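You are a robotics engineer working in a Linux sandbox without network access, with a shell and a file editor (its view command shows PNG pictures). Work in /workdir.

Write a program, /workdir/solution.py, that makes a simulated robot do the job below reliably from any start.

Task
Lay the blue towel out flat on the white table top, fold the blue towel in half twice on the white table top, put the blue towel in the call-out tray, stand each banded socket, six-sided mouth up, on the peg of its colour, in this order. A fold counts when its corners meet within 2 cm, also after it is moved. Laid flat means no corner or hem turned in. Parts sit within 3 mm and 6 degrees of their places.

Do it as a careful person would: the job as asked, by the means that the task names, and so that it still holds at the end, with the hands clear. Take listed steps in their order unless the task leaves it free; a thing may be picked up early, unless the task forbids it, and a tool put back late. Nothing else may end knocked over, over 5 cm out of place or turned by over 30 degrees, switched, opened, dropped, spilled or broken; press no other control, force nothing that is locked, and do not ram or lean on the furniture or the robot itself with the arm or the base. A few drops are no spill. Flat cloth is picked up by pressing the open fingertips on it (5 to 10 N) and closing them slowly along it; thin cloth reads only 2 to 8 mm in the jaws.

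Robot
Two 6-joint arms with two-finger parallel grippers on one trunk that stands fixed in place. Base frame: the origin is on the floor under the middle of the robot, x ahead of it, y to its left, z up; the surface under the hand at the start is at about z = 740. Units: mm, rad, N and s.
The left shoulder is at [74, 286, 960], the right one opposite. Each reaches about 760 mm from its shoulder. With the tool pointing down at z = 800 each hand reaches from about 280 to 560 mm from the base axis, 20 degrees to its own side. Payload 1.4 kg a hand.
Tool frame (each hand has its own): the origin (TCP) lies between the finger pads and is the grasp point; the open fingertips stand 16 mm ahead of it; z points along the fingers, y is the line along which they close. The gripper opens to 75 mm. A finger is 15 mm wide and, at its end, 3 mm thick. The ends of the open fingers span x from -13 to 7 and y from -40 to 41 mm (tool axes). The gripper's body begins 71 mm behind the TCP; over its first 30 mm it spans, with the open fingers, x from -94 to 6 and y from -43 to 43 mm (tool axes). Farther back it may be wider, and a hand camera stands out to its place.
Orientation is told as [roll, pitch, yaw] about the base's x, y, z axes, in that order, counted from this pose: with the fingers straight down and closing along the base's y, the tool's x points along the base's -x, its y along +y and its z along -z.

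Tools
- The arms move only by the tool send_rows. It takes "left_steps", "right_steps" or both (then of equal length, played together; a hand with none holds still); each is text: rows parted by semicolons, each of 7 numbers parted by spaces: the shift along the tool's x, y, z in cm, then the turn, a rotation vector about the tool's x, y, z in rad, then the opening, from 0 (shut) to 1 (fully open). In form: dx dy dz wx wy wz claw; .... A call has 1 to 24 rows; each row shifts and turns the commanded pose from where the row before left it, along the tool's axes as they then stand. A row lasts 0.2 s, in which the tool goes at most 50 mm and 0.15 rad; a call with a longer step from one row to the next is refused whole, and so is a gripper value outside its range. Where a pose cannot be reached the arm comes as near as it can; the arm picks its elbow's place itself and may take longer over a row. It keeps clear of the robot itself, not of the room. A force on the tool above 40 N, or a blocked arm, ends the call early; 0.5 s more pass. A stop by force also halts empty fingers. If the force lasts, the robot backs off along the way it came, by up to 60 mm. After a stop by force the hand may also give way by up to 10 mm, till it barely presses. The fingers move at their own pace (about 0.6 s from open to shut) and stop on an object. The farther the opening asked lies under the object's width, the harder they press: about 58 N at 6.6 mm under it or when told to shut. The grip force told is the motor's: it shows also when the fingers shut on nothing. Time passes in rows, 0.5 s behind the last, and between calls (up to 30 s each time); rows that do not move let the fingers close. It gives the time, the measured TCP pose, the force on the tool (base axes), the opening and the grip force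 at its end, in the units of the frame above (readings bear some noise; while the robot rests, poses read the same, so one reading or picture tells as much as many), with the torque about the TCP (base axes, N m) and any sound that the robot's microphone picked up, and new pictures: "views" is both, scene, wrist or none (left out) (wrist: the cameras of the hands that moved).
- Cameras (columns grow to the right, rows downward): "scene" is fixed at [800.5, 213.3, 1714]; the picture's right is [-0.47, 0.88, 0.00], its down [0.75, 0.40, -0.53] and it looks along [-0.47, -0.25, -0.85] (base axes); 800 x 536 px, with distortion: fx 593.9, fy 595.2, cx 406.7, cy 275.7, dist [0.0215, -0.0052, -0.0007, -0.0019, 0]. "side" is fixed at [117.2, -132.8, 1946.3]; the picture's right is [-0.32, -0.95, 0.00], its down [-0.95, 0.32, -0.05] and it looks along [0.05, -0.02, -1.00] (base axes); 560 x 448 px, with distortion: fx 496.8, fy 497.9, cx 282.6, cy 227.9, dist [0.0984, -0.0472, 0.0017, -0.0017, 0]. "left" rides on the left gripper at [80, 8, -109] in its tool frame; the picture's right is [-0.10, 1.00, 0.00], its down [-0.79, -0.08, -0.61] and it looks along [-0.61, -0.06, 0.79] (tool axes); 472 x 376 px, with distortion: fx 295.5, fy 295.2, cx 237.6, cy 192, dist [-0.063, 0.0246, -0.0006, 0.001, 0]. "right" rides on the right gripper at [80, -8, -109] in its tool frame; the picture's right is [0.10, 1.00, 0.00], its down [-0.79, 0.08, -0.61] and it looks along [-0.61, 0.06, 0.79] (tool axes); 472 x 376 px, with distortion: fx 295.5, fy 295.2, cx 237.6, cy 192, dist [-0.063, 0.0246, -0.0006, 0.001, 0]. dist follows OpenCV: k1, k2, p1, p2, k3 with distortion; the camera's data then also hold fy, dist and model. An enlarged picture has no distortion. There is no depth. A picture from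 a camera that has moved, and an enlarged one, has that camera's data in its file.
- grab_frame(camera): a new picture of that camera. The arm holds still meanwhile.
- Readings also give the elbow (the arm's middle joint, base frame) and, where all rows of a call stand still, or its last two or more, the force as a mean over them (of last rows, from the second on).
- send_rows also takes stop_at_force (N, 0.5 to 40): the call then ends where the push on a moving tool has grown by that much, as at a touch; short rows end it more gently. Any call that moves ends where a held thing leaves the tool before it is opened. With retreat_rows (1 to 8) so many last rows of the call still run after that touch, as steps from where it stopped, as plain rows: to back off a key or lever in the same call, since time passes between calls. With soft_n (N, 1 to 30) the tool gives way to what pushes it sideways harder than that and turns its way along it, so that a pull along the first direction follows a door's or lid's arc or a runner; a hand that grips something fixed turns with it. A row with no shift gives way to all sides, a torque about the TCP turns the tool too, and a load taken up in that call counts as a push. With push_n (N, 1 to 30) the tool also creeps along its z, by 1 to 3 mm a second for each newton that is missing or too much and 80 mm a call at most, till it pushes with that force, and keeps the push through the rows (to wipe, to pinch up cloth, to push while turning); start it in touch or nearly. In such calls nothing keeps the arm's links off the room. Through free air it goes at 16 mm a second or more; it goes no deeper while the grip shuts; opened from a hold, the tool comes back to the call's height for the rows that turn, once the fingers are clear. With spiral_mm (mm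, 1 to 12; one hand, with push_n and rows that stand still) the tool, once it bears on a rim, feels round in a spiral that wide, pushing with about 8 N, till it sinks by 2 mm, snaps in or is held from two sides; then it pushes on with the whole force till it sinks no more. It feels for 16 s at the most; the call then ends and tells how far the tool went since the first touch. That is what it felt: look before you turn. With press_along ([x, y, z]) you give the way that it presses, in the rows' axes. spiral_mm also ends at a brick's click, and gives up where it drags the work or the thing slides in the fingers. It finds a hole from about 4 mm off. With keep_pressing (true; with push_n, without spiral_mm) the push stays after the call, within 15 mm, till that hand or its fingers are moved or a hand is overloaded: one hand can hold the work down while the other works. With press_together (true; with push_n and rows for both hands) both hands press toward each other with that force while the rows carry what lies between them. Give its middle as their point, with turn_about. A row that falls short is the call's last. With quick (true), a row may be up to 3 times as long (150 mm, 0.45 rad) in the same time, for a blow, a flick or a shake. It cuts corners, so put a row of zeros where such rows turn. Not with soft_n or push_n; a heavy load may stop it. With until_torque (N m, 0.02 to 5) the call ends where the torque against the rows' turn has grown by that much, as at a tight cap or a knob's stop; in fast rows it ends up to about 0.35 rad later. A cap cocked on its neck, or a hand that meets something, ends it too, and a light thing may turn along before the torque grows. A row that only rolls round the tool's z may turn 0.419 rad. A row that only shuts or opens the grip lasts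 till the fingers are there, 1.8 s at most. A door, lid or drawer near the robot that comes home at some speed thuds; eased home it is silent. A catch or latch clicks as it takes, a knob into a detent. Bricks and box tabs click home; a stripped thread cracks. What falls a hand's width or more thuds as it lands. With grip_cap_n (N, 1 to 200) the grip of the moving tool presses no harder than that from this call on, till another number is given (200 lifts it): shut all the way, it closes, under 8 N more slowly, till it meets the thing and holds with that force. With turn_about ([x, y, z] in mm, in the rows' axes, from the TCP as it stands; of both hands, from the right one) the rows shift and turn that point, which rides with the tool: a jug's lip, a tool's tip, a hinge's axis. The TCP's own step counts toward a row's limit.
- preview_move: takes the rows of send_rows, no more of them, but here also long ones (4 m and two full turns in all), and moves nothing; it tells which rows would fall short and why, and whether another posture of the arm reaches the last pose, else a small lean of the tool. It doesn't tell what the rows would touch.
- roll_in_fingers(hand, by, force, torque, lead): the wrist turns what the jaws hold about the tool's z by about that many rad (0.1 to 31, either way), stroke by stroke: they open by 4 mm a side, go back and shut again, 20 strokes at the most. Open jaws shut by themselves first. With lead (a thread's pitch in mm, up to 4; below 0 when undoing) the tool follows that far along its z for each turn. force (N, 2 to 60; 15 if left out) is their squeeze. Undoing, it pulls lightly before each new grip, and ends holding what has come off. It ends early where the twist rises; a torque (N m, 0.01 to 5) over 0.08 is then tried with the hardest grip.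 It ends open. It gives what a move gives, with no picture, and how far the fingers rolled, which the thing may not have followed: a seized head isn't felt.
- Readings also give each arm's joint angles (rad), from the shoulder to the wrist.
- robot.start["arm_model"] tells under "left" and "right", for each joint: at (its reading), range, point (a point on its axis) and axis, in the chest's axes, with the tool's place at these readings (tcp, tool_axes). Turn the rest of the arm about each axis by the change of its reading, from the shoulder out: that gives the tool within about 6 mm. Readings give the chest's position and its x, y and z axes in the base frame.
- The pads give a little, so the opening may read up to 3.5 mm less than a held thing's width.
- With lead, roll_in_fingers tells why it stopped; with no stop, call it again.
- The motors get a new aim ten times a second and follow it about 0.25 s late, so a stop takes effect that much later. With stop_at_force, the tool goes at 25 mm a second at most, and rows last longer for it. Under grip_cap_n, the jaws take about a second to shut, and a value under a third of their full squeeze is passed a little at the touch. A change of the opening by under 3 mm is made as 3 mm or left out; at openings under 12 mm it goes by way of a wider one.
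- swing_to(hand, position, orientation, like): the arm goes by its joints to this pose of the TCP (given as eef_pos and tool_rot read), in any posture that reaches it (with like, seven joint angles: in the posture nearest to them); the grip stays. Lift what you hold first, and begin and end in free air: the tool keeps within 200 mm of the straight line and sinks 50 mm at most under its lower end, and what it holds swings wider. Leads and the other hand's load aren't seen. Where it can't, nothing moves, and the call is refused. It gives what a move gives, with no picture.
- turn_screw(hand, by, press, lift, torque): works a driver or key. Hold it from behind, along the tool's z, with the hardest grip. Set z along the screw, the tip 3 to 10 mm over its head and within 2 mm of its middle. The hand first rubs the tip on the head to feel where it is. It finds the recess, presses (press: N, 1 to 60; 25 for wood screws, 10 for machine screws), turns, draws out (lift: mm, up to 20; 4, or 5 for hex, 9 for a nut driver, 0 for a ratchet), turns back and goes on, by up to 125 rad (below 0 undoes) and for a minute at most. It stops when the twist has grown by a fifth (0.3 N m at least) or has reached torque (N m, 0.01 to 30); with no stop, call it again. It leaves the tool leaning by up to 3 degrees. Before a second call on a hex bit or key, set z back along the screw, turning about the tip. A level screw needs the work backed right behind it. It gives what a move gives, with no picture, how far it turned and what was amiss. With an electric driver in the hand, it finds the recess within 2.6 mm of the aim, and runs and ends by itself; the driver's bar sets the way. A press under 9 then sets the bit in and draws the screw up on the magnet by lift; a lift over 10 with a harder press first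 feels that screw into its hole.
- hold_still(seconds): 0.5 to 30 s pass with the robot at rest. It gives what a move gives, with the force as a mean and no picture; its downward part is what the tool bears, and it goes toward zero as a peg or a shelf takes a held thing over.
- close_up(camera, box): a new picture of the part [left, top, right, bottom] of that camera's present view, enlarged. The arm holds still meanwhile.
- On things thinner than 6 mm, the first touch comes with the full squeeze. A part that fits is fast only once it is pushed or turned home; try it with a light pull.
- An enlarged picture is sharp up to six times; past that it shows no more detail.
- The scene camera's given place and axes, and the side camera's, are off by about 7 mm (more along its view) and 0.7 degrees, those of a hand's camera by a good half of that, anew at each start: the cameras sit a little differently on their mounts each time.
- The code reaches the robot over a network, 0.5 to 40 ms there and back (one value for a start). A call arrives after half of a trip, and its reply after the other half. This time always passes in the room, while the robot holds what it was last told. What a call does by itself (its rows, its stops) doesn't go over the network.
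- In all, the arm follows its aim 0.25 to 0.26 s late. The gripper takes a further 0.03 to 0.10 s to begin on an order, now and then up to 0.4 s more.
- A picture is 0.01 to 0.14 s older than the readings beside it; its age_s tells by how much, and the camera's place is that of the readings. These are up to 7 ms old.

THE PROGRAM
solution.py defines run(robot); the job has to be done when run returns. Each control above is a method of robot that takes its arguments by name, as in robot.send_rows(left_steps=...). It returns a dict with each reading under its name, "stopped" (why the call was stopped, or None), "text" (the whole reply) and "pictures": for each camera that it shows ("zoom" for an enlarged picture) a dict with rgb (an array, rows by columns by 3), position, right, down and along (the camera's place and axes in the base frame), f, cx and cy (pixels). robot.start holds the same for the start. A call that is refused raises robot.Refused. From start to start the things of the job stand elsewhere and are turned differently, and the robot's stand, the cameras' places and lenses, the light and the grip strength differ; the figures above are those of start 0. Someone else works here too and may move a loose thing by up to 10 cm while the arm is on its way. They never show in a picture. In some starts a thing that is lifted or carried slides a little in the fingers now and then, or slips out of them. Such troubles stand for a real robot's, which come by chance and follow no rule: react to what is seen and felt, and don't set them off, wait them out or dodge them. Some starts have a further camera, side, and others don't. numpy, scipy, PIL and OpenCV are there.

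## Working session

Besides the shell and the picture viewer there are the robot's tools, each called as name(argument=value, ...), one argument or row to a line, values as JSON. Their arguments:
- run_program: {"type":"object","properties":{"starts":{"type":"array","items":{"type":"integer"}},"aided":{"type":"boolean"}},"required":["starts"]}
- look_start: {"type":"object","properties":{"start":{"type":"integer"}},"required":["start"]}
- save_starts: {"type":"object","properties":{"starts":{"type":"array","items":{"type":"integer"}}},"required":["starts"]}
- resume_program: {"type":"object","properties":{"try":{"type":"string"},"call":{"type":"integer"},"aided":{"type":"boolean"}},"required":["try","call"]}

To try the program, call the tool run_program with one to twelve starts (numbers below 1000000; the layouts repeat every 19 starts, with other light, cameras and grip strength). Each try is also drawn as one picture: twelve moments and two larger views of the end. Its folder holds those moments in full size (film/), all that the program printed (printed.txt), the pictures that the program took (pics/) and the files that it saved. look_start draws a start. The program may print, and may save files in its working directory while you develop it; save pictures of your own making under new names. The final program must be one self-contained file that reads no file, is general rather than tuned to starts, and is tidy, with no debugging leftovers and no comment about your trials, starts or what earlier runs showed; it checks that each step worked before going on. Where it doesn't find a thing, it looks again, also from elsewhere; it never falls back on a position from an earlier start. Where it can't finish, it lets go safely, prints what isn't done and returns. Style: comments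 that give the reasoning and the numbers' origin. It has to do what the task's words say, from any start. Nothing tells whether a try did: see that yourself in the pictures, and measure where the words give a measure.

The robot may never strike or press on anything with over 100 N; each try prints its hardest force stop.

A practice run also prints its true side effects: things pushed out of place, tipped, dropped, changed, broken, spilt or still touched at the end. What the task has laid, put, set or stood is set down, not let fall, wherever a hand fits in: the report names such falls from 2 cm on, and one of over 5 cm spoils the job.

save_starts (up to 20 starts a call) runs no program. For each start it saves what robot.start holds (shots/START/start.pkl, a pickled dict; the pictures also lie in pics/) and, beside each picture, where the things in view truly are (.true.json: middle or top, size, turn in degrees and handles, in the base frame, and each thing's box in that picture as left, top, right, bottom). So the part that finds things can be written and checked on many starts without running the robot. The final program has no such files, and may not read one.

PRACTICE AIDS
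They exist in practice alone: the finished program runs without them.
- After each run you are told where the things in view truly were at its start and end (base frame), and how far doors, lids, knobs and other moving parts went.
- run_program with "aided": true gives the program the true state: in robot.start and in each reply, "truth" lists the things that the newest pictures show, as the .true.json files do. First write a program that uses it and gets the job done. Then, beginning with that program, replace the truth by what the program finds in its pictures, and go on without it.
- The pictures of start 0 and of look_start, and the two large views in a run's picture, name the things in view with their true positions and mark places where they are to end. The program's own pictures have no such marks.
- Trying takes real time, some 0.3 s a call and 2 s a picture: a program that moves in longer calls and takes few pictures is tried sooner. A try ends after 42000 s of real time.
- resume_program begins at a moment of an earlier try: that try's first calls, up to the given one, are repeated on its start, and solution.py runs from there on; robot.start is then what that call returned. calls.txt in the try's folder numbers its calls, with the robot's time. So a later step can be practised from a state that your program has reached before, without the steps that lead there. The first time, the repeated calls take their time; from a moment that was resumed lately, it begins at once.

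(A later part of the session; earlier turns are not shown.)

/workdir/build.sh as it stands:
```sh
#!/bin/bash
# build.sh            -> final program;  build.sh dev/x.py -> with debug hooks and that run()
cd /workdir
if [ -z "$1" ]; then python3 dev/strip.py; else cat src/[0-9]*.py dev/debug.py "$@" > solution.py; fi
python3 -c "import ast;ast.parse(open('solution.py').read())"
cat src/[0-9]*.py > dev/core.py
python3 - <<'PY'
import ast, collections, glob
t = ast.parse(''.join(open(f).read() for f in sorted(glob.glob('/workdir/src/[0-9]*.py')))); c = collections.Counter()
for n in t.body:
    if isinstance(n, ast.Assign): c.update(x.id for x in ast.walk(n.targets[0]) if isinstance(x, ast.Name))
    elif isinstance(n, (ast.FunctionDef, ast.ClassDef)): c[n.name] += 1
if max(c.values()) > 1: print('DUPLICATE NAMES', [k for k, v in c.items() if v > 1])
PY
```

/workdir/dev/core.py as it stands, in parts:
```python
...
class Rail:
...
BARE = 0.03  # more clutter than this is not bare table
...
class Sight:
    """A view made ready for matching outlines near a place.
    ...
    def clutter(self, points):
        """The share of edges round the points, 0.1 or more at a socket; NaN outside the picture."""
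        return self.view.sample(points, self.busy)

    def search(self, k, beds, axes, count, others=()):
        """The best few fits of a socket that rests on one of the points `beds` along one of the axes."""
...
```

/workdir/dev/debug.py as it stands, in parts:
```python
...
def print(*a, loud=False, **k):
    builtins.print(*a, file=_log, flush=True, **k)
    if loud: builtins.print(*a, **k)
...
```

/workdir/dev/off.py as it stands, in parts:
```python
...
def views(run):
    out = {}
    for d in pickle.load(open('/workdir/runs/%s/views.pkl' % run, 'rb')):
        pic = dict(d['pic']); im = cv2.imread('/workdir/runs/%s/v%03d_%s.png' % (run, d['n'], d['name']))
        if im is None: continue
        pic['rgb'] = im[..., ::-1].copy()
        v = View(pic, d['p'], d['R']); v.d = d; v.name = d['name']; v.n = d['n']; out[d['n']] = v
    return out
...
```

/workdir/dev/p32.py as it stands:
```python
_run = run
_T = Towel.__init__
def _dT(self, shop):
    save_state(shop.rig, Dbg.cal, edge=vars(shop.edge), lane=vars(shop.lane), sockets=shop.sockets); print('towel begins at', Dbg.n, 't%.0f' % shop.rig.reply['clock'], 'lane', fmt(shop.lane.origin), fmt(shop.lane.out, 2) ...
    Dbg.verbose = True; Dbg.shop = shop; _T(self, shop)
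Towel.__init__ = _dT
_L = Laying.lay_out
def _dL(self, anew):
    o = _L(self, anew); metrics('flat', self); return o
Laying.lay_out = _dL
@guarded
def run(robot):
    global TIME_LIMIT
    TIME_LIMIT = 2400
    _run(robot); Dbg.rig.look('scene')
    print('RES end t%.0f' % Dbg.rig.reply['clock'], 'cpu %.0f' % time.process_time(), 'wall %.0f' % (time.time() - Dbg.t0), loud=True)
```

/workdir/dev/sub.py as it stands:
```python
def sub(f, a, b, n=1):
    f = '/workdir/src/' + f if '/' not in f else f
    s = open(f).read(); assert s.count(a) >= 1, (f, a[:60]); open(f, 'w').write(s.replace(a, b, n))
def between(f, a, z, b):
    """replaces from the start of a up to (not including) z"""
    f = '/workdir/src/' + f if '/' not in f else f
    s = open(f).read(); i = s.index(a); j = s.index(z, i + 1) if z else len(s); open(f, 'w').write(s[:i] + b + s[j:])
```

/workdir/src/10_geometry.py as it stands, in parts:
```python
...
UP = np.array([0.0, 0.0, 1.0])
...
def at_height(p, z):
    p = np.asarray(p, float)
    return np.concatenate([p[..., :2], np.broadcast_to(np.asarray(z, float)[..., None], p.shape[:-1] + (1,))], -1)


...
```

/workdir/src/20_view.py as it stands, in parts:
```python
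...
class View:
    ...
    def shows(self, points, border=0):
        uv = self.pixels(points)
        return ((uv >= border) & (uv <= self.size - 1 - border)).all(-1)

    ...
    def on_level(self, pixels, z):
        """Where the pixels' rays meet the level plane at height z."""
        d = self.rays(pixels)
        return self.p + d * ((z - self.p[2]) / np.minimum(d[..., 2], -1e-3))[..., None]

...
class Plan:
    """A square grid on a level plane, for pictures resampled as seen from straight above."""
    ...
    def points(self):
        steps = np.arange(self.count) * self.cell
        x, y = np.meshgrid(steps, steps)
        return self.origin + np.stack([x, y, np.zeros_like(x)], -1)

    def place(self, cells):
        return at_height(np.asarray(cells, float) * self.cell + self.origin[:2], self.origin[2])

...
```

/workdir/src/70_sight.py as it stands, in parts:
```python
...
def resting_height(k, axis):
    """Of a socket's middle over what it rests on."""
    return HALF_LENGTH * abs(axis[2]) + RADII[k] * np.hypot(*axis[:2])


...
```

```bash
cd /workdir; cat src/72_sockets.py
```

```text
# ----------------------------------------------------------------------------------------------
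# Keeping track of the sockets, and planning their moves
# ----------------------------------------------------------------------------------------------

LYING = [toward(a) for a in np.radians(range(0, 180, 15))]
LEANS = np.r_[np.arange(-0.7, 0.81, 0.1), 0.85]  # beyond these the gripper's body or its camera meets the table
FAIR_FIT = 0.25  # sockets score 0.3 to 0.7, other things mostly less than this
TIPPING = 0.25   # rad; the slimmest socket rights itself from atan(8.5 / 15) = 0.5
CARRY_Z = RAIL_Z + 2 * HALF_LENGTH + 8  # a carried socket's foot passes over those on the pegs
BOX = np.vstack([np.eye(3), -np.eye(3)])


def upright(axis):
    return abs(axis[2]) > 0.9


def gripped(axis, R):
    """A socket's axis in the tool's axes once the jaws have shut, which turn it along or across them."""
    axis = axis @ R
    return unit(axis * ([0, 1, 0] if abs(axis[1]) > 0.85 else [1, 0, 1]))


class SocketMap:
    """Sockets go by their place k in COLOURS. `places` holds their middles, `mouths` their axes."""

    def __init__(self, shop):
        self.shop, self.rig = shop, shop.rig
        self.places, self.mouths = shop.sockets, {}
        self.sights, self.seated = [], set()
        self.first_sights, self.first_places = [], []
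        self.doubts, self.blocked = [], []  # where a hand found no socket, and where it did not get to
        self.hand = None
        self.failures = np.zeros(9)
        self.random = np.random.default_rng(0)  # varies the grips after a failure, so that it is not repeated

    def peg(self, k):
        """Where the socket's middle belongs."""
        return self.shop.rail.place(PEGS[k]) + HALF_LENGTH * UP

    def others(self, k):
        return [place for j, place in self.places.items() if j != k]

    def use(self, hand):
        self.rig.park([other for other in HANDS if other != hand])
        self.hand = hand

    def follow_tray(self):
        self.rig.park()
        self.shop.follow_tray()
        self.places.update({k: self.peg(k) for k in self.seated})

    def looks(self):
        """Batches of close-ups: the fixed cameras' of the tray and the table before it, then theirs
        of the table round about, then the hands'."""
        rig, rail = self.rig, self.shop.rail

        def fixed(middles):
            tiles = [rail.place([(x + u, y + v, 0) for u in (-170, 170) for v in (-160, 160)]) for x, y in middles]
            return [Sight(rig.look_at(name, tile), tile.mean(0)) for name in rig.fixed for tile in tiles
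                    if rig.outlook(name).shows(tile.mean(0))]

        yield fixed([(-70, 180), (-70, -70), (-70, -320)])
        yield fixed([(190, 130), (190, -130), (190, -400), (-70, -570)])
        for x, y in ((-20, 90), (-20, -90), (-130, 170), (-130, -10), (-130, -190), (-130, -370)):
            middle = rail.place([x, y, 0])
            hand = min(HANDS, key=lambda hand: dist(middle, SHOULDER[hand]))
            self.use(hand)
            yaw = heading(middle - SHOULDER[hand]) + self.random.uniform(-0.6, 0.6)
            rig.move({hand: rig.way_to(hand, *rig.carry_poses(hand, [middle + 140 * UP + 50 * toward(yaw)], yaw)[0])}, speed=240, rest=1)
            yield [Sight(rig.look(hand), middle)]

    def survey(self, wanted):
        """Finds the tray and the wanted sockets anew, looking from more and more places while one is missing."""
        shop = self.shop
        self.follow_tray()
        for k in wanted:
            self.places.pop(k, None)
        beds = shop.rail.place(Plan([90, -200, 0], 540, 2.0).points().reshape(-1, 3))
        beds = beds[(shop.edge.depth(beds) > 0) & (shop.edge.depth(beds) < 560)]
        beds = at_height(beds, shop.bed(beds))
        self.sights, fits, found = [], [], {}

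        def unsure(least):
            return [k for k in wanted if k not in found or found[k][0] < least]

        for batch in self.looks():
            self.sights += batch
            shown = [beds[sight.view.shows(beds)] for sight in batch]
            shown = [near[sight.clutter(near + 10 * UP) > BARE] for near, sight in zip(shown, batch)]
            for axes in ([UP], LYING):
                for k in unsure(1.6 * FAIR_FIT):
                    fits += [(*self.weigh(k, fit, sight), k) for near, sight in zip(shown, batch)
                             for fit in sight.search(k, near, axes, 3, self.others(k))]
                found = self.assign(fits)
            if not unsure(1.2 * FAIR_FIT):
                break
        for k, (_, centre, axis) in found.items():
            self.places[k], self.mouths[k] = centre, UP if upright(axis) else axis
        self.doubts = [doubt for doubt in self.doubts if doubt[0] in self.places]
        if not self.first_sights and not unsure(FAIR_FIT):
            self.first_sights, self.first_places = self.sights, list(self.places.values())
        log('sockets', len(self.sights), ' '.join('%s %.2f%s' % (COLOURS[k][:3], f[0], '' if upright(f[2]) else '_') for k, f in sorted(found.items()))); check_sockets(self)

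    def weigh(self, k, fit, sight):
        """A fit's score, raised if the other camera agrees. It is lowered if the first survey shows
        the same where no socket stood, and each time a hand has found nothing there."""
        score, centre, axis = fit

        def scores(sights, same_camera):
            return [other.refine(k, centre, axis, 2.5 * np.eye(3), 0.03, self.others(k))[0] for other in sights
                    if (np.linalg.norm(other.view.p - sight.view.p) < 50) == same_camera and other.view.shows(centre, 20)]

        if score > 0.6 * FAIR_FIT:
            score += 0.3 * (max(scores(self.sights, False), default=FAIR_FIT) - FAIR_FIT)
            if all(dist(centre, place) > 15 for place in self.first_places):
                score += 0.12 - max(scores(self.first_sights, True), default=0.12)
        if upright(axis) and dist(centre, self.shop.rail.place(PEGS)).min() < 8:  # from above, an empty peg on its disc looks much the same
            score -= 0.15
        return score - 0.1 * sum(j == k and dist(centre, place) < 12 for j, place in self.doubts), centre, axis

    def assign(self, fits):
        """The best fit of each colour such that no two sockets are in one place."""
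        found, taken = {}, list(self.places.values())
        for score, centre, axis, k in sorted(fits, key=lambda fit: -fit[0]):
            if score > FAIR_FIT and k not in found and all(dist(centre, place) > 15 for place in taken):
                found[k] = score, centre, axis
                taken.append(centre)
        return found

    def inspect(self, hand, k, doubt=0.15):
        """Updates a socket's pose from the hand's own camera. False if it is not where it was seen.

        Its ends are swapped if the evidence against the known mouth is more than `doubt`.
        """
        centre, mouth, others = self.places[k], self.mouths[k], self.others(k)
        sight = Sight(self.rig.look_at(hand, centre + 40 * BOX), centre)
        beds = Plan(centre - UP * resting_height(k, mouth), 18, 1.0).points().reshape(-1, 3)
        axes = [mouth] if upright(mouth) else [rot([0, 0, turn]) @ mouth for turn in (0, -0.25, 0.25)]
        guesses = [(centre, mouth)] + [fit[1:] for fit in sight.search(k, beds, axes, 2, others)]
        score, centre, axis = max((sight.refine(k, *guess, np.diag([2.5, 2.5, 1.5]), 0.03 if upright(mouth) else 0.08, others)
                                   for guess in guesses), key=lambda fit: fit[0])
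        rival = max(sight.refine(j, centre, axis, np.eye(3), 0.02, others)[0] for j in range(9) if j != k)
        log('inspect', COLOURS[k], '%.2f rival %.2f' % (score, rival), 'moved', fmt(centre - self.places[k], 1), 'axis', fmt(axis, 2)); check_one(k, centre)
        if score < max(0.8 * FAIR_FIT, rival):
            self.doubts += [(k, self.places[k])] * bool(score < max(0.5 * FAIR_FIT, rival - 0.05) or self.failures[k] > 2)
            return False
        axis = -axis if sight.mouth_evidence(k, centre, axis) < -doubt else axis
        self.places[k], self.mouths[k] = centre, UP * np.sign(axis[2]) if upright(axis) else axis
        return True

    def on_pegs(self, name, wanted):
        """Those of the wanted sockets that a camera shows on their pegs, to the task's 3 mm."""
        rail, pegs = self.shop.rail, np.array([self.peg(k) for k in wanted])
        sight = Sight(self.rig.look_at(name, pegs[:, None] + BOX * [35, 55, 25] @ rail.R.T), pegs.mean(0))
        sight.agree_with(rail, at_height(pegs.mean(0), RAIL_Z), 60 + dist(pegs, pegs.mean(0)).max())
        fits = {k: sight.refine(k, peg, UP, 1.5 * np.eye(3), 0.02, self.others(k)) for k, peg in zip(wanted, pegs)}
        log('pegs', name, ' '.join('%d:%.2f/%.1f' % (k, f[0], np.linalg.norm(f[1] - self.peg(k))) for k, f in sorted(fits.items())))
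        return {k for k, (score, centre, _) in fits.items() if score > FAIR_FIT and np.linalg.norm(centre - self.peg(k)) < 3}

    def check_pegs(self):
        """A hand at work may have knocked a socket off its peg again."""
        self.follow_tray()
        if self.seated:
            self.seated = set().union(*(self.on_pegs(name, sorted(self.seated)) for name in self.rig.fixed))

    def obstacles(self, k):
        """Points on the tray's rim and on all other sockets and pegs."""
        rail, ring = self.shop.rail, np.linspace(0, 2 * np.pi, 12, endpoint=False)
        corners = np.array([(x, y, TABLE_Z + 28 - RAIL_Z) for x, y in ((TRAY_X[0] + 2, 2 - TRAY_Y), (TRAY_X[1] - 2, 2 - TRAY_Y),
                                                                      (TRAY_X[1] - 2, TRAY_Y - 2), (TRAY_X[0] + 2, TRAY_Y - 2))])
        points = [rail.place(np.linspace(a, b, 70)) for a, b in zip(corners, np.roll(corners, 1, 0))]
        points += [rail.place(PEGS[j] + arc(PEG_RADIUS, PEG_HEIGHT, ring[::2])[:, :3]) for j in range(9)]
        for j in set(self.places) - {k}:
            axes = Rotation.align_vectors([self.mouths[j]], [UP])[0].as_matrix()
            points += [self.places[j] + arc(RADII[j], along, ring)[:, :3] @ axes.T for along in (-15, -5, 5, 15)]
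        return np.vstack(points)

    @staticmethod
    def grip(k, centre, axis, yaw, lean):
        """The hand's pose on a socket and the socket's width between its jaws.

        A standing socket is held above its middle. A lying one is held by its sides or by its ends,
        with the fingers' lowest corner 1.5 mm or more over its bed.
        """
        R = aim(yaw, lean)
        if upright(axis):
            return centre + 5 * UP + 9 * R[:, 2], R, 2 * RADII[k]
        tip = centre + 5 * np.sin(lean) * toward(yaw) + (max(4, 1.5 + 7.5 * abs(np.sin(lean))) - RADII[k]) * UP
        return tip, R, 2 * HALF_LENGTH * abs(axis @ R[:, 1]) + 2 * RADII[k] * abs(axis @ toward(yaw))

    @staticmethod
    def over(tip, R):
        """Where the fingers wait over a grip. Leaning far, the camera would look past it from straight above."""
        return at_height(tip - 40 * max(R[:, 2] @ toward(yaw_of(R)), 0) * toward(yaw_of(R)), max(tip[2] + 45, CARRY_Z + 8))

    @staticmethod
    def finger_gap(tip, R, opening, obstacles):
        """The fingers are wedges: 15 by 3 mm at their ends, 30 by 26 at their roots."""
        x, y, z = ((obstacles[dist(obstacles, tip) < 90] - tip) @ R).T
        back = np.maximum(-z, 0)
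        beside = np.maximum(np.maximum(opening / 2 - np.abs(y), np.abs(y) - opening / 2 - 3 - 0.33 * back), 0)
        return np.linalg.norm([np.maximum(np.abs(x) - 8 - 0.1 * back, 0), beside, np.maximum(z, 0)], axis=0).min(initial=20)

    def strain(self, hand, grip, spare, obstacles):
        """A cost that grows as the hand comes near its limits or its fingers near things, and if
        the chest keeps its camera from seeing the socket."""
        tip, R, width = grip
        room = self.rig.room(hand, tip, R)
        room = room > 0.04 and min(room, self.rig.room(hand, self.over(tip, R), R))
        if room <= 0.04 or any(h == hand and dist(tip, place) < 25 and abs(wrap(yaw - yaw_of(R))) < 0.35 for h, place, yaw in self.blocked):
            return np.inf
        gap = self.finger_gap(tip, R, width + spare, obstacles)
        camera = self.over(tip, R) + R @ (self.rig.arms[hand].mount[0] - FINGER_END)
        view = chest_gap(np.linspace(camera, at_height(tip, TABLE_Z + 8), 30)).min()
        return np.inf if view < 3 else 0.3 * max(10 - gap, 0) + 8 * (gap < 1) + 10 * max(0.2 - room, 0) + 0.4 * max(15 - view, 0)

    def best_grip(self, hand, k, centre, axis, lean, spare, obstacles, quarter=0):
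        """Cost and yaw of the easiest grip with that lean, the jaws `spare` mm wider than the socket.
        On a lying socket, the yaw is about that many quarter turns from the axis."""
        bearing, best = heading(centre - SHOULDER[hand]), (np.inf, None)
        if upright(axis):
            yaws = [(0.5 * abs(turn), bearing + turn) for turn in np.arange(-1.8, 1.81, 0.15)]
        else:
            yaws = [(5 * abs(askew), heading(axis) + quarter * np.pi / 2 + askew) for askew in (0, 0.3, -0.3, 0.7, -0.7)[:5 - quarter % 2 * 2]]
        for cost, yaw in sorted(yaws):
            cost += self.failures[k] * self.random.uniform(0, 0.7)
            if cost < best[0]:
                cost += self.strain(hand, self.grip(k, centre, axis, yaw, lean), spare, obstacles)
                if cost < best[0]:
                    best = cost, yaw
        return best

    def plan_move(self, k, start, goal):
        """(hand, yaw, lean) of the grip and (middle, yaw, lean) of the release for a standing socket, or None.
        It stays upright only if the lean is the same at both ends."""
        obstacles, best = self.obstacles(k), (np.inf, None)
        for lean in sorted(LEANS, key=abs):
            for hand in HANDS:
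                cost = 2 * abs(lean) + 0.7 * (hand != self.hand)
                if cost < best[0]:
                    put = self.best_grip(hand, k, goal, UP, lean, 6, obstacles)
                    pick = self.best_grip(hand, k, start, UP, lean, 14, obstacles) if cost + put[0] < best[0] else put
                    if cost + put[0] + pick[0] < best[0]:
                        best = cost + put[0] + pick[0], ((hand, pick[1], lean), (goal, put[1], lean))
        return best[1]

    def free_spots(self, k, near, allowed=None, berth=PEG_PITCH):
        """Places on bare table where a socket can be set down, the near and roomy ones first."""
        shop = self.shop
        spots = at_height(shop.rail.place([(x, y, 0) for x in range(-220, 200, 15) for y in range(-520, 200, 15)]), TABLE_Z)
        clutter = np.fmin.reduce([sight.clutter(spots) for sight in self.sights])
        room = np.min([shop.edge.depth(spots), shop.gap(spots, k) + 14, spots[:, 0] - CHEST[1, 0]], 0)
        order = np.argsort(dist(spots, near) + 10 * np.maximum(berth + 15 - room, 0))
        return [spots[i] for i in order if room[i] > berth and not clutter[i] > 2 * BARE and (allowed is None or allowed(spots[i]))]

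    def turning_places(self, k, obstacles):
        """Spots and yaws at which a hand is free to lean both ways."""
        places = []
        for spot in self.free_spots(k, self.places[k], berth=62)[:200:5]:
            hand = min(HANDS, key=lambda hand: dist(spot, SHOULDER[hand]))
            places += [(spot, yaw) for yaw in heading(spot - SHOULDER[hand]) + np.array([1.3, -1.3, 0.8, -0.8, 0.3, -0.3]) if all(
                self.strain(hand, self.grip(k, spot + RADII[k] * UP, toward(yaw), yaw, lean), 20, obstacles) < 3 for lean in (-0.7, 0.7))]
        return places

    def plan_turn(self, k):
        """Like plan_move, for a socket that is not mouth up: gripped at one lean and released at another,
        it turns by up to 85 degrees. Where that does not right it, it is laid where the next turn will."""
        centre, mouth, obstacles, choices = self.places[k], self.mouths[k], self.obstacles(k), []
        for hand, lean, quarter in product(HANDS, LEANS, range(1 if upright(mouth) else 4)):
            cost, yaw = self.best_grip(hand, k, centre, mouth, lean, 8, obstacles, quarter)
            for last in LEANS[:-1] if cost < np.inf else []:
                axis = aim(0, last) @ gripped(mouth, aim(yaw, lean))
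                rise = np.arcsin(np.clip(axis[2], -1, 1))
                if min(np.pi / 2 - rise, abs(rise)) < TIPPING:
                    worth = cost + 0.5 * abs(last) + (12 * (np.pi / 2 - rise) if upright(axis) else 6 + 8 * abs(rise))
                    choices.append((worth, (hand, yaw, lean), last, axis))
        places, tried = self.turning_places(k, obstacles), set()
        for _, pick, last, axis in sorted(choices, key=lambda choice: choice[0]):
            across = np.pi / 2 * (abs(axis[1]) > 0.85)  # held by its ends
            for (spot, yaw), flip in product(places, (0, np.pi)) if (pick[0], last, across) not in tried else []:
                goal, yaw = spot + resting_height(k, axis) * UP, yaw + flip + across
                if self.strain(pick[0], (goal - 4 * UP, aim(yaw, last), 2 * HALF_LENGTH), 10, obstacles) < 8:
                    return pick, (goal, yaw, last)
            tried.add((pick[0], last, across))
        return None

    def plan(self, k, allowed):
        """The next move toward the peg, or, with `allowed`, to a spot that passes this test."""
        centre, peg = self.places[k], self.peg(k)
        if self.mouths[k][2] < 0.9:
            return self.plan_turn(k)
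        direct = not allowed and all(dist(place, peg) > 22 for place in self.others(k))
        plan = direct and self.plan_move(k, centre, peg)
        if plan:
            return plan
        if allowed or direct or self.shop.rail.tray_gap(centre) == 0:
            spots = self.free_spots(k, peg if direct else centre, allowed)[:150]
            for spot in spots[::len(spots) // 30 + 1]:
                plan = self.plan_move(k, centre, spot + HALF_LENGTH * UP)
                if plan and (not direct or self.plan_move(k, spot + HALF_LENGTH * UP, peg)):
                    return plan
        return None
```

```bash
cd /workdir; cat src/70_sight.py; ls -la runs/113_start0/ | head -12; cat runs/113_start0/printed.txt | head
```

```text
# ----------------------------------------------------------------------------------------------
# Finding sockets in pictures
# ----------------------------------------------------------------------------------------------

# Measures (mm) and the bands' hues (degrees) are from close-ups, in the order of COLOURS.
HALF_LENGTH, BAND_BORDERS = 15.0, (-5.8, 6.6)  # the nearer border shows the band's thickness too
RADII = np.array([8.5, 8.5, 8.5, 9.0, 9.65, 10.3, 11.55, 12.2, 13.5])
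MOUTHS = np.array([8.0, 10, 11, 12, 13, 14, 16, 17, 19])  # across the flats, as the tray's strip tells
HUES = (2, 222, 138, 51, 272, 18, None, None, 328)
DRIVE = 9.5  # across the square hole in the foot
BARE = 0.03  # more clutter than this is not bare table


def rows_unit(v):
    return v / np.maximum(np.linalg.norm(v, axis=-1, keepdims=True), 1e-9)


def arc(radius, along, angles):
    """Points and tangents of an arc round a socket, in its axes (front, side, along)."""
    c, s = np.cos(angles), np.sin(angles)
    return np.stack([radius * c, radius * s, 0 * c + along, -s, c, 0 * c], 1)


def socket_outline(k):
    """The edges that a socket shows, six points to each: both sides, the halves of the near end's rim,
    the hole, the far end and the band's borders."""
    front, ring = np.linspace(-1.1, 1.1, 6), np.linspace(0, 2 * np.pi, 12, endpoint=False)
    sides = [(0, way * RADII[k], along, 0, 0, 1) for way in (-1, 1) for along in np.linspace(-12.5, 12.5, 6)]
    return np.vstack([sides, arc(RADII[k], HALF_LENGTH, ring), arc(0.53 * MOUTHS[k], HALF_LENGTH, ring[::2] + 0.4)]
                     + [arc(RADII[k], along, front) for along in (-HALF_LENGTH, *BAND_BORDERS)])


class Sight:
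    """A view made ready for matching outlines near a place.

    Bare steel shows anything from black to white, so only the edges' directions are matched, not their sign.
    """
    BLURS = (1.3, 0.6, 0.3)  # mm, for the search and for two steps of refining

    def __init__(self, view, place):
        self.view = view
        scale = view.focal[0] / np.linalg.norm(place - view.p)
        light = np.sqrt(view.rgb.astype(np.float32))
        self.fields = []
        for blur in self.BLURS:
            sigma = max(blur * scale, 0.7)
            smooth = cv2.GaussianBlur(light, (0, 0), sigma) - cv2.GaussianBlur(light, (0, 0), 4 * sigma)  # soft shadows drop out
            dx, dy = (cv2.Sobel(smooth, -1, *order, scale=sigma / 8) for order in ((1, 0), (0, 1)))
            strongest = cv2.dilate((dx * dx + dy * dy).sum(-1), np.ones((2 * int(2 * sigma) + 1,) * 2, np.uint8))
            # The doubled angle of each edge, as long as the edge is strong beside its neighbours and the grain.
            self.fields.append(np.dstack([(dy * dy - dx * dx).sum(-1), -2 * (dx * dy).sum(-1)]) / (strongest[..., None] + (0.06 + 0.12 / sigma) ** 2))
        self.busy = cv2.blur(np.linalg.norm(self.fields[0], axis=-1), (int(25 * scale),) * 2)
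        self.rgb = np.maximum(np.exp(balanced(view, max(0.4 * scale, 0.7))) - 6, 0)
        self.white = np.percentile(self.rgb.mean(-1), 75)  # the table, or whatever is as light

    def follows(self, points, tangents, level):
        """Up to 1 for each point: how well an edge runs through it along its tangent."""
        du, dv = np.moveaxis(rows_unit(self.view.pixels(points + 0.5 * tangents) - self.view.pixels(points)), -1, 0)
        field = np.nan_to_num(self.view.sample(points, self.fields[level]))
        return field[..., 0] * (du * du - dv * dv) + field[..., 1] * 2 * du * dv

    def frames(self, centres, axes):
        """Rows (front, side, along) of sockets: the end that the camera sees is the far one along the last."""
        to_camera = rows_unit(self.view.p - centres)
        axes = axes * np.where((axes * to_camera).sum(-1, keepdims=True) < 0, -1, 1)
        side = rows_unit(np.cross(axes, to_camera))
        return np.stack([np.cross(side, axes), side, axes], -2)

    def band_likeness(self, k, points):
        rgb = np.nan_to_num(self.view.sample(points, self.rgb), nan=110.0)
        hue, saturation, value = np.moveaxis(cv2.cvtColor(rgb, cv2.COLOR_RGB2HSV), -1, 0)
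        if HUES[k] is not None:
            return np.exp(-(wrap(np.radians(hue - HUES[k])) / 0.3) ** 2) * np.clip(saturation / 0.16 - 0.9, 0, 1)
        shade = value / self.white
        if COLOURS[k] == 'white':
            return np.clip((shade - 0.45) / 0.25, 0, 1) * np.clip(3 - saturation / 0.1, 0, 1)
        return np.clip((0.55 - shade) / 0.2, 0, 1) * np.clip(3 - saturation / 0.2, 0, 1)

    def band(self, k, centres, frames):
        """How well the colours fit. Seen end on, the band neither counts for nor against.

        An empty peg on its disc has edges much like a socket's, but colour where the steel should be.
        """
        spots = np.vstack([arc(RADII[k], along, np.linspace(-1, 1, 4)) for along in (-2.5, 2.5)])[:, :3]
        shown = np.clip(((frames[:, 0] * rows_unit(self.view.p - centres)).sum(-1) - 0.1) / 0.25, 0, 1)
        likeness = np.sort(self.band_likeness(k, centres[:, None] + spots @ frames))[:, 3:]  # a glint or a finger may cover some
        fit = shown * likeness.mean(-1) + (1 - shown) * 0.5
        steel = arc(RADII[k] - 1.3, HALF_LENGTH, np.arange(6.0))[:, :3]
        return fit if HUES[k] is None else fit * (1 - self.band_likeness(k, centres[:, None] + steel @ frames).mean(-1))

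    def score(self, k, centres, axes, level, shown=1.0):
        """The mean of roots keeps one strong edge, such as the tray's, from making up for the others."""
        outline, frames = socket_outline(k), self.frames(centres, axes)
        edges = self.follows(centres[:, None] + outline[:, :3] @ frames, outline[:, 3:] @ frames, level).reshape(-1, 8, 6).mean(-1)
        weights = np.ones_like(edges) * shown
        weights[:, 2:5] *= np.clip(2 * (frames[:, 2] * rows_unit(self.view.p - centres)).sum(-1, keepdims=True), [0.4, 0.4, 0], 1)
        mean = np.average(np.sqrt(np.maximum(edges + 0.05, 0)), -1, weights) ** 2
        return mean * (0.25 + 0.75 * self.band(k, centres, frames))

    def passes(self, points, others):
        """How closely the sight line to each point passes any of the others on its way."""
        lines, others = points - self.view.p, np.reshape(others, (-1, 3)) - self.view.p
        parts = np.clip(others @ lines.T / (lines * lines).sum(1), 0, 1)
        return np.linalg.norm(others[:, None] - parts[..., None] * lines, axis=-1).min(0, initial=np.inf)

    def refine(self, k, centre, axis, spread, tilt, others=(), helpers=()):
        """Score, centre and axis of the best fit near a guess that is good to `spread` (a matrix, mm) and `tilt` (rad).

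        Edges that sockets at the places `others` hide count less.
        `helpers` are further sights that have a say.
        """
        frame, sights = self.frames(centre, axis), []
        for sight in (self, *helpers):
            gaps = sight.passes(centre + socket_outline(k)[:, :3] @ sight.frames(centre, axis), others)
            sights.append((sight, 0.05 + (gaps > 15).reshape(8, 6).mean(1) ** 2))

        def pose(x):
            return centre + x[..., :3] @ spread, rows_unit(axis + x[..., 3:] @ frame[:2] * tilt)

        def scores(x, level):
            return [sight.score(k, *pose(x), level, shown) for sight, shown in sights]

        best = climb(lambda x, level: sum(scores(x, level)), np.zeros(5), 1.0)
        return (np.max(scores(best[None], 1)), *pose(best))

    def clutter(self, points):
        """The share of edges round the points, 0.1 or more at a socket; NaN outside the picture."""
        return self.view.sample(points, self.busy)

    def search(self, k, beds, axes, count, others=()):
        """The best few fits of a socket that rests on one of the points `beds` along one of the axes."""
        found = []
        for axis in axes:
            centres = beds + UP * resting_height(k, axis)
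            centres = centres[self.clutter(centres) > BARE]
            if len(centres):
                centres = centres[self.band(k, centres, self.frames(centres, axis)) > 0.35]
                scores = self.score(k, centres, axis, 0) if len(centres) else np.zeros(0)
                found += [(scores[i], centres[i], axis) for i in np.argsort(-scores)[:60]]
        best = []
        for _, centre, axis in sorted(found, key=lambda fit: -fit[0]):
            if len(best) < count and all(dist(centre, c) > 5 or abs(axis @ a) < 0.8 for c, a in best):
                best.append((centre, axis))
        return [self.refine(k, centre, axis, np.diag([2, 2, 0.3 if upright(axis) else 2]), 0.02 if upright(axis) else 0.15, others)
                for centre, axis in best]

    def mouth_evidence(self, k, centre, axis):
        """Above zero if the axis points to the six-sided end, below if to the square hole; zero if no end shows well."""
        frame, fits = self.frames(centre, axis), []
        for sides, across in ((6, MOUTHS[k]), (4, DRIVE)):
            normals = np.linspace(0, 2 * np.pi, 24 * sides, endpoint=False)
            flats = arc(across / 2, HALF_LENGTH, normals).reshape(sides, 24, 1, 6).transpose(1, 0, 2, 3)
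            points = flats[..., :3] + flats[..., 3:] * np.linspace(-0.7, 0.7, 5)[:, None] * across / 2 * np.tan(np.pi / sides)
            tangents = np.broadcast_to(flats[..., 3:], points.shape)
            fits.append(self.follows(centre + points.reshape(24, -1, 3) @ frame, tangents.reshape(24, -1, 3) @ frame, 2).mean(-1).max())
        facing = frame[2] @ unit(self.view.p - centre - HALF_LENGTH * frame[2])
        log('  hex %.2f square %.2f facing %.2f' % (*fits, facing))
        return (fits[0] - fits[1]) * np.sign(frame[2] @ axis) * (facing > 0.35)

    def fit_rail(self, rail, near, reach):
        """Score and pose (shift, turn) of the rail as its discs within `reach` of a point show it."""
        points, normals, _ = rail_outline()
        points, tangents = rail.place(points) - near, np.cross(UP, normals @ rail.R.T)
        shown = (dist(points, [0, 0]) < reach) & self.view.shows(points + near, 5)
        points, tangents, spread = points[shown], tangents[shown], np.array([4.0, 4.0, 3.0, 0.015])

        def score(x, level):
            x = x * spread
            return self.follows(near + x[:, None, :3] + points + x[:, 3:, None] * np.cross(UP, points), tangents, level).mean(-1)

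        if shown.sum() < 20:
            return 0.0, np.zeros(3), 0.0
        grid = np.array(list(product(np.arange(-3, 3.1, 0.5), np.arange(-3, 3.1, 0.5), range(-3, 4), [0])))
        best = climb(score, grid[(score(grid, 0) - 0.004 * (grid * grid).sum(1)).argmax()], 0.5)
        return score(best[None], 1)[0], best[:3] * spread[:3], best[3] * spread[3]

    def agree_with(self, rail, near, reach):
        """Corrects the camera's pose so that it shows the rail where that is known to be. Returns the
        shift that this takes out, or None if the rail is not there."""
        score, shift, turn = self.fit_rail(rail, near, reach)
        log('  rail %.2f' % score, fmt(shift, 1))
        if score < 0.2:
            return None
        self.view = self.view.moved(np.r_[-shift, 0, 0, -turn], near + shift)
        return shift


def resting_height(k, axis):
    """Of a socket's middle over what it rests on."""
    return HALF_LENGTH * abs(axis[2]) + RADII[k] * np.hypot(*axis[:2])


def climb(score, mean, width):
    """Cross-entropy search for the top of a score, from blurred to sharp. The unknowns are scaled to their spread."""
    count = len(mean)
    draws, spread = np.random.default_rng(0).standard_normal((12, 300, count)), width * np.eye(count)
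    for step, draw in enumerate(draws):
        tried = mean + draw @ spread.T
        elite = tried[np.argsort(0.004 * (tried * tried).sum(1) - score(tried, step // 4))[:30]]
        mean, spread = elite.mean(0), np.linalg.cholesky(1.5 * np.cov(elite.T) + 1e-6 * np.eye(count))
    return mean
total 10064
drwxr-xr-x   4 agent agent    4096 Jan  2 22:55 .
drwxr-xr-x 206 agent agent   12288 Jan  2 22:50 ..
-rw-r--r--   1 agent agent    1002 Jan  1  1970 calls.txt
drwxr-xr-x   2 agent agent    4096 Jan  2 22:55 film
-rw-r--r--   1 agent agent 1563206 Jan  1  1970 film.png
-rw-r--r--   1 agent agent     854 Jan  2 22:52 log.txt
drwxr-xr-x   2 agent agent    4096 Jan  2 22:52 pics
-rw-r--r--   1 agent agent       0 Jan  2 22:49 printed.txt
-rw-r--r--   1 agent agent  158772 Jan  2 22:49 solution.py
-rw-r--r--   1 agent agent  616371 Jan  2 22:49 v002_scene.png
-rw-r--r--   1 agent agent  601107 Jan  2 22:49 v003_scene.png
```

```bash
free -m; cat /sys/fs/cgroup/memory.max /sys/fs/cgroup/memory.peak /sys/fs/cgroup/memory.events 2>/dev/null; dmesg 2>/dev/null | tail -5; df -h /workdir | tail -1; ls -la --time-style=full-iso /workdir/runs/113_start0/v04* /workdir/runs/113_start0/v05* /workdir/runs/113_start0/views.pkl | cut -c30-; cat /workdir/dev/off.py
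```

```text
               total        used        free      shared  buff/cache   available
Mem:            3984         370        3570          13         290        3614
Swap:              0           0           0
/dev/vda        252G   10G   72G  13% /
91 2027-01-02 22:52:04.951939770 +0000 /workdir/runs/113_start0/v041_right.png
63 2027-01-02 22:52:38.387941368 +0000 /workdir/runs/113_start0/v043_scene.png
82 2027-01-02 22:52:41.655941524 +0000 /workdir/runs/113_start0/v044_side.png
36 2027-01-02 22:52:45.947941730 +0000 /workdir/runs/113_start0/v045_scene.png
96 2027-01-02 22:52:47.975941827 +0000 /workdir/runs/113_start0/v046_scene.png
28 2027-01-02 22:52:49.947941921 +0000 /workdir/runs/113_start0/v047_scene.png
31 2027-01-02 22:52:51.231941982 +0000 /workdir/runs/113_start0/v048_side.png
25 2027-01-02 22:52:52.519942044 +0000 /workdir/runs/113_start0/v049_side.png
29 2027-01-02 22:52:53.743942102 +0000 /workdir/runs/113_start0/v050_side.png
86 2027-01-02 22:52:53.766225201 +0000 /workdir/runs/113_start0/views.pkl
import sys, pickle, glob, json
sys.path.insert(0, '/workdir/dev')
from core import *
np.set_printoptions(suppress=True, linewidth=200, precision=1)
def fmt(a, n=0):
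    a = np.round(np.asarray(a, float), n)
    return str((a.astype(int) if n == 0 else a).tolist()).replace(' ', '')
import core
core.fmt = fmt; core.Q = {}; core.log = lambda *a, **k: None
def views(run):
    out = {}
    for d in pickle.load(open('/workdir/runs/%s/views.pkl' % run, 'rb')):
        pic = dict(d['pic']); im = cv2.imread('/workdir/runs/%s/v%03d_%s.png' % (run, d['n'], d['name']))
        if im is None: continue
        pic['rgb'] = im[..., ::-1].copy()
        v = View(pic, d['p'], d['R']); v.d = d; v.name = d['name']; v.n = d['n']; out[d['n']] = v
    return out
def start(n): return pickle.load(open('/workdir/shots/%d/start.pkl' % n, 'rb'))
def save(name, rgb): cv2.imwrite('/workdir/tmp/' + name, np.clip(np.nan_to_num(rgb), 0, 255).astype(np.uint8)[..., ::-1])
```

```bash
cd /workdir/dev; cat > t66.py <<'EOF'
from off import *
import resource, time
rss = lambda: resource.getrusage(resource.RUSAGE_SELF).ru_maxrss // 1024
print('import', rss())
V = views('113_start0'); V = [V[n] for n in range(45, 51)]
print('views', rss(), V[0].rgb.shape, V[0].rgb.dtype, V[3].rgb.shape)
rail = Rail(355, 80, 0.0)
S = [Sight(v, v.on_level(v.size / 2, 750.)) for v in V]
print('sights', rss(), [(f.dtype, f.nbytes // 2**20) for f in S[0].fields + [S[0].rgb, S[0].busy]])
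beds = rail.place(Plan([90, -200, 0], 540, 2.0).points().reshape(-1, 3)); beds = at_height(beds, 740.)
print('beds', rss(), beds.shape)
for s in S:
    near = beds[s.view.shows(beds)]; near = near[s.clutter(near + 10 * UP) > BARE]
    for k in (6, 7, 0):
        t = time.time(); s.search(k, near, [UP], 3); print(len(near), k, rss(), '%.1f' % (time.time() - t), end=' | ')
    print()
EOF
python3 t66.py; sed -n 1,80p ../src/20_view.py
```

```text
import 90
views 111 (538, 800, 3) uint8 (445, 560, 3)
sights 242 [(dtype('float64'), 6), (dtype('float64'), 6), (dtype('float32'), 3), (dtype('float32'), 4), (dtype('float64'), 3)]
beds 256 (292681, 3)
56934 6 541 1.1 | 56934 7 541 0.3 | 56934 0 541 0.3 | 
67075 6 623 1.1 | 67075 7 623 0.4 | 67075 0 623 0.4 | 
63044 6 623 1.1 | 63044 7 623 0.4 | 63044 0 623 0.4 | 
37982 6 623 0.5 | 37982 7 623 0.3 | 37982 0 623 0.4 | 
41536 6 623 0.8 | 41536 7 623 0.3 | 41536 0 623 0.4 | 
43868 6 623 0.6 | 43868 7 623 0.5 | 43868 0 623 0.4 | 


# ----------------------------------------------------------------------------------------------
# Pictures
# ----------------------------------------------------------------------------------------------

class View:
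    """A picture with its lens and its camera's pose (the reported one, unless another is given)."""

    def __init__(self, picture, p=None, R=None):
        self.picture = picture
        self.rgb = picture['rgb']
        self.size = np.array(self.rgb.shape[1::-1])
        self.focal = np.array([picture['f'], picture.get('fy', picture['f'])])
        self.centre = np.array([picture['cx'], picture['cy']])
        self.lens = np.asarray(picture.get('dist', np.zeros(5)), float)
        if R is None:
            p = np.array(picture['position'], float)
            R = Rotation.from_matrix(np.stack([picture[k] for k in ('right', 'down', 'along')], 1)).as_matrix()
        self.p, self.R = p, R

    def moved(self, step, about):
        """The same picture as if taken from a pose shifted by step[:3] and turned by step[3:]."""
        Q = rot(step[3:])
        return View(self.picture, about + Q @ (self.p - about) + step[:3], Q @ self.R)

    def pixels(self, points):
        d = (np.asarray(points, float) - self.p) @ self.R
        z = np.maximum(d[..., 2], 1.0)
        x, y = d[..., 0] / z, d[..., 1] / z
        if self.lens.any():
            k1, k2, p1, p2, _ = self.lens
            r2 = np.minimum(x * x + y * y, 1.5)  # the polynomial folds back far outside the picture
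            k = 1 + k1 * r2 + k2 * r2 * r2
            x, y = x * k + 2 * p1 * x * y + p2 * (r2 + 2 * x * x), y * k + p1 * (r2 + 2 * y * y) + 2 * p2 * x * y
        return np.stack([x, y], -1) * self.focal + self.centre

    def shows(self, points, border=0):
        uv = self.pixels(points)
        return ((uv >= border) & (uv <= self.size - 1 - border)).all(-1)

    def rays(self, pixels):
        xy = (np.asarray(pixels, float) - self.centre) / self.focal
        if self.lens.any():
            xy = cv2.undistortPoints(xy.reshape(-1, 1, 2), np.eye(3), self.lens).reshape(xy.shape)
        return np.concatenate([xy, np.ones_like(xy[..., :1])], -1) @ self.R.T

    def on_level(self, pixels, z):
        """Where the pixels' rays meet the level plane at height z."""
        d = self.rays(pixels)
        return self.p + d * ((z - self.p[2]) / np.minimum(d[..., 2], -1e-3))[..., None]

    def sample(self, points, image=None):
        """The image's values (colours, unless another image is given) at points; NaN outside."""
        uv = self.pixels(points).astype(np.float32)
        count = uv.size // 2
        grid = np.pad(uv.reshape(-1, 2), ((0, 1000 - count % 1000), (0, 0))).reshape(-1, 1000, 2)  # remap wants a picture's shape
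        image = np.asarray(self.rgb if image is None else image, np.float32)
        out = cv2.remap(image, grid, None, cv2.INTER_LINEAR, borderValue=(np.nan,) * 4)
        return out.reshape((-1,) + image.shape[2:])[:count].reshape(uv.shape[:-1] + image.shape[2:])


class Plan:
    """A square grid on a level plane, for pictures resampled as seen from straight above."""

    def __init__(self, centre, half, cell):
        self.cell = cell
        self.count = int(2 * half / cell) + 1
        self.origin = np.asarray(centre, float) - [half, half, 0]

    def points(self):
        steps = np.arange(self.count) * self.cell
        x, y = np.meshgrid(steps, steps)
        return self.origin + np.stack([x, y, np.zeros_like(x)], -1)

    def place(self, cells):
        return at_height(np.asarray(cells, float) * self.cell + self.origin[:2], self.origin[2])

    def cells(self, points):
        return (np.asarray(points, float)[..., :2] - self.origin[:2]) / self.cell
```

```bash
cd /workdir/dev && python3 - <<'EOF'
from sub import *
f='70_sight.py'
sub(f,"sigma = max(blur * scale, 0.7)","sigma = float(max(blur * scale, 0.7))")
sub(f,"""        for axis in axes:
            centres = beds + UP * resting_height(k, axis)
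""","""        for axis, part in product(axes, np.array_split(beds, len(beds) // 4000 + 1)):  # in parts, to spare memory
            centres = part + UP * resting_height(k, axis)
""")
EOF
cd ..; ./build.sh dev/p32.py; cd dev; python3 t66.py | cut -c1-150; cd ../runs; for s in 16 11; do echo == $s; grep -n "PLAN\|^sockets\|inspect\|FELL\|stopped\|   err\|SWUNG" 113_start$s/log.txt | tail -22 | cut -c1-150; done
```

```text
import 90
views 111 (538, 800, 3) uint8 (445, 560, 3)
sights 210 [(dtype('float32'), 3), (dtype('float32'), 3), (dtype('float32'), 3), (dtype('float32'), 4), (dtype('float32'), 1)]
beds 224 (292681, 3)
56934 6 232 0.8 | 56934 7 232 0.3 | 56934 0 232 0.3 | 
67075 6 232 1.0 | 67075 7 232 0.3 | 67075 0 232 0.3 | 
63044 6 234 0.8 | 63044 7 234 0.3 | 63044 0 234 0.3 | 
37982 6 234 0.5 | 37982 7 234 0.2 | 37982 0 234 0.3 | 
41536 6 234 0.7 | 41536 7 234 0.4 | 41536 0 234 0.4 | 
43868 6 234 0.7 | 43868 7 234 0.4 | 43868 0 234 0.4 | 
== 16
1265:sockets 6 pur 0.46
1266:   err 
1267:PLAN purple ('right', '[3.0,0.5]', '[351,75,773]', '[1.81,0.5]')
1270:inspect purple 0.56 rival 0.27 moved [-4.4,1.1,1.2] axis [0.01,-0.02,1.0]
1275:FELL SHORT 0.9
1282:sockets 6 pur 0.46
1283:   err 
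1284:PLAN purple ('right', '[2.85,0.5]', '[351,75,773]', '[1.21,0.5]')
1287:inspect purple 0.53 rival 0.31 moved [-4.8,1.6,0.5] axis [0.0,-0.02,1.0]
1292:FELL SHORT 0.9
1299:sockets 6 pur 0.47
1300:   err 
1301:PLAN purple ('left', '[-2.62,0.5]', '[351,75,773]', '[-1.41,0.5]')
1304:inspect purple 0.61 rival 0.28 moved [-2.3,-1.3,1.3] axis [0.01,0.01,1.0]
1309:FELL SHORT 0.9
1316:sockets 6 pur 0.46
1317:   err 
1318:PLAN purple ('left', '[-2.62,0.6]', '[351,75,773]', '[-1.71,0.6]')
1321:inspect purple 0.59 rival 0.26 moved [-2.8,-1.0,1.6] axis [0.02,0.01,1.0]
1326:FELL SHORT 0.8
1333:sockets 6 pur 0.47
1334:   err 
== 11
839:inspect red 0.74 rival 0.24 moved [-4.2,3.2,0.6] axis [-0.0,-0.02,1.0]
843:FELL SHORT 0.7
850:sockets 6 red 0.75
851:   err 
852:PLAN red ('right', '[2.39,0.7]', '[240,327,755]', '[1.44,0.7]')
855:FELL SHORT 2.7
860:sockets 6 red 0.75
861:   err 
862:PLAN red None
877:sockets 20 red 0.65 blu 0.28_
878:   err blu [178,173,9] t0
880:inspect blue 0.23 rival 0.13 moved [-21.3,0.5,-0.4] axis [0.37,0.93,-0.01]
883:PLAN blue ('left', '[1.49,-0.7]', '[242,492,756]', '[1.61,0.8]')
885:inspect blue 0.23 rival 0.09 moved [6.3,11.1,-2.2] axis [0.65,0.76,0.01]
888:PLAN blue ('left', '[1.56,-0.6]', '[242,492,756]', '[1.61,0.8]')
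890:inspect blue 0.28 rival 0.10 moved [-0.7,-0.4,-1.6] axis [0.54,0.84,-0.02]
907:sockets 20 blu 0.28_
908:   err blu [168,168,13] t0
910:inspect blue 0.19 rival 0.08 moved [-13.1,18.2,0.0] axis [-0.58,0.82,0.02]
921:sockets 20 
922:   err blu MISSING t0
923:PLAN red None
```

```bash
cd /workdir/runs; sed -n 1267,1281p 113_start16/log.txt | cut -c1-170; grep -c "FELL SHORT" 113_start*/log.txt | tr '\n' ' '; echo; echo == 11; grep -n "PLAN\|^sockets\|inspect\|FELL\|stopped\|   err .\|SWUNG\|SLIP" 113_start11/log.txt | grep -v "inspect \(pink\|black\|white\|orange\|purple\|yellow\|green\)" | head -60 | cut -c1-130
```

```text
PLAN purple ('right', '[3.0,0.5]', '[351,75,773]', '[1.81,0.5]')
  #1317 t2320 r24 r [324,-294,876] F[0,0,-1] o75.0 g0 
  #1318 t2324 r17 r [205,30,806] F[0,0,1] o75.0 g0 
inspect purple 0.56 rival 0.27 moved [-4.4,1.1,1.2] axis [0.01,-0.02,1.0]
   true [5.4,-0.2,-1.1] t0 #1320
  hex 0.54 square 0.15 facing 0.58
  #1321 t2326 r4 r [192,31,800] F[0,1,-1] o42.9 g0 
  #1322 t2327 r5 r [191,32,796] F[1,0,1] o42.9 g0 
FELL SHORT 0.9
  #1323 t2328 r2 r [191,32,796] F[0,0,2] o42.9 g0 
  #1324 t2330 r5 r [209,30,840] F[-2,-3,-1] o42.9 g0 
  #1325 t2335 r24 r [294,-416,921] F[3,-2,1] o75.0 g0 
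  #1326 t2339 r16 r [55,-560,950] F[-1,4,-2] o75.0 g0 
tray scene 0.60 0.46 [0.0,-0.1,-0.1] 0.003
tray side 0.48 0.52 [0.1,0.1,0.5] 0.001
113_start0/log.txt:0 113_start11/log.txt:25 113_start12/log.txt:0 113_start14/log.txt:1 113_start16/log.txt:33 113_start17/log.txt:16 113_start2/log.txt:4 113_start3/log.txt:1 113_start4/log.txt:0 113_start5/log.txt:0 113_start7/log.txt:0 113_start9/log.txt:0 
== 11
19:sockets 6 red 0.76 blu 0.69 gre 0.56 yel 0.62 pur 0.66 ora 0.59 whi 0.66 bla 0.70 pin 0.60
200:sockets 6 red 0.76 blu 0.70 gre 0.57 yel 0.62 pur 0.64 ora 0.61 whi 0.67 bla 0.69 pin 0.61
202:PLAN pink ('left', '[0.97,-0.0]', '[355,241,773]', '[-1.4,-0.0]')
209:sockets 6 pin 0.74
211:PLAN pink ('left', '[0.72,-0.4]', '[355,241,773]', '[-1.55,-0.4]')
241:PLAN black ('left', '[0.17,-0.1]', '[355,276,773]', '[1.27,-0.1]')
263:PLAN white ('left', '[0.18,-0.0]', '[355,311,773]', '[1.24,-0.0]')
285:PLAN orange ('left', '[1.13,-0.0]', '[355,346,773]', '[1.05,-0.0]')
307:PLAN purple ('left', '[-0.48,-0.2]', '[356,381,773]', '[1.02,-0.2]')
330:PLAN yellow ('left', '[0.82,-0.0]', '[356,416,773]', '[0.97,-0.0]')
352:PLAN green ('left', '[0.96,-0.0]', '[356,451,773]', '[0.92,-0.0]')
375:PLAN blue ('left', '[-0.27,-0.5]', '[357,486,773]', '[1.61,-0.5]')
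376:  #365 t691 r13 l [190,309,819] F[1,0,0] o75.0 g0 stopped in row 13 (left hand): the arm was blocked (arm near the robot's bod
377:stopped 0.3
381:sockets 6 blu 0.70
383:PLAN blue ('left', '[0.18,-0.5]', '[357,486,773]', '[1.46,-0.5]')
385:FELL SHORT 3.4
389:sockets 6 blu 0.71
391:PLAN blue None
392:PLAN red ('left', '[-0.21,-0.5]', '[357,522,773]', '[1.69,-0.5]')
395:FELL SHORT 12.6
397:FELL SHORT 12.6
401:sockets 6 red 0.75
403:PLAN red ('left', '[0.24,-0.5]', '[357,522,773]', '[-0.56,-0.5]')
405:FELL SHORT 1.0
409:sockets 6 red 0.75
411:PLAN red ('right', '[2.54,0.8]', '[240,342,755]', '[1.6,0.8]')
414:inspect red 0.66 rival 0.21 moved [-3.8,3.0,0.6] axis [-0.0,-0.01,1.0]
419:FELL SHORT 0.8
426:sockets 6 red 0.75
428:PLAN red ('right', '[2.54,0.85]', '[240,342,755]', '[1.6,0.85]')
431:inspect red 0.63 rival 0.20 moved [-3.8,3.3,0.6] axis [-0.01,-0.01,1.0]
436:FELL SHORT 0.7
443:sockets 6 red 0.75
445:PLAN red ('right', '[2.54,0.8]', '[255,327,755]', '[1.57,0.8]')
448:inspect red 0.67 rival 0.20 moved [-3.9,3.1,0.6] axis [-0.0,-0.01,1.0]
453:FELL SHORT 0.7
460:sockets 6 red 0.75
462:PLAN red ('right', '[2.54,0.8]', '[270,282,755]', '[1.52,0.8]')
465:inspect red 0.64 rival 0.24 moved [-3.9,3.3,0.9] axis [-0.0,-0.01,1.0]
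470:FELL SHORT 0.8
477:sockets 6 red 0.75
487:sockets 6 red 0.75 blu 0.61
489:PLAN blue None
490:PLAN red ('right', '[2.54,0.8]', '[270,342,755]', '[1.4,0.8]')
493:inspect red 0.67 rival 0.21 moved [-3.3,3.0,1.1] axis [-0.0,-0.01,1.0]
498:FELL SHORT 0.8
505:sockets 6 red 0.75
507:PLAN red ('right', '[2.54,0.8]', '[240,327,755]', '[1.74,0.8]')
510:inspect red 0.67 rival 0.22 moved [-4.0,3.2,0.3] axis [-0.01,-0.01,1.0]
515:FELL SHORT 0.8
522:sockets 6 red 0.75
524:PLAN red ('right', '[2.54,0.8]', '[240,342,755]', '[1.6,0.8]')
527:inspect red 0.64 rival 0.23 moved [-3.7,3.2,0.5] axis [-0.0,-0.01,1.0]
532:FELL SHORT 0.8
539:sockets 6 red 0.75
541:PLAN red ('right', '[2.54,0.7]', '[270,282,755]', '[1.67,0.7]')
544:inspect red 0.75 rival 0.24 moved [-3.3,3.1,0.6] axis [-0.0,-0.02,1.0]
549:FELL SHORT 0.9
556:sockets 6 red 0.75
```

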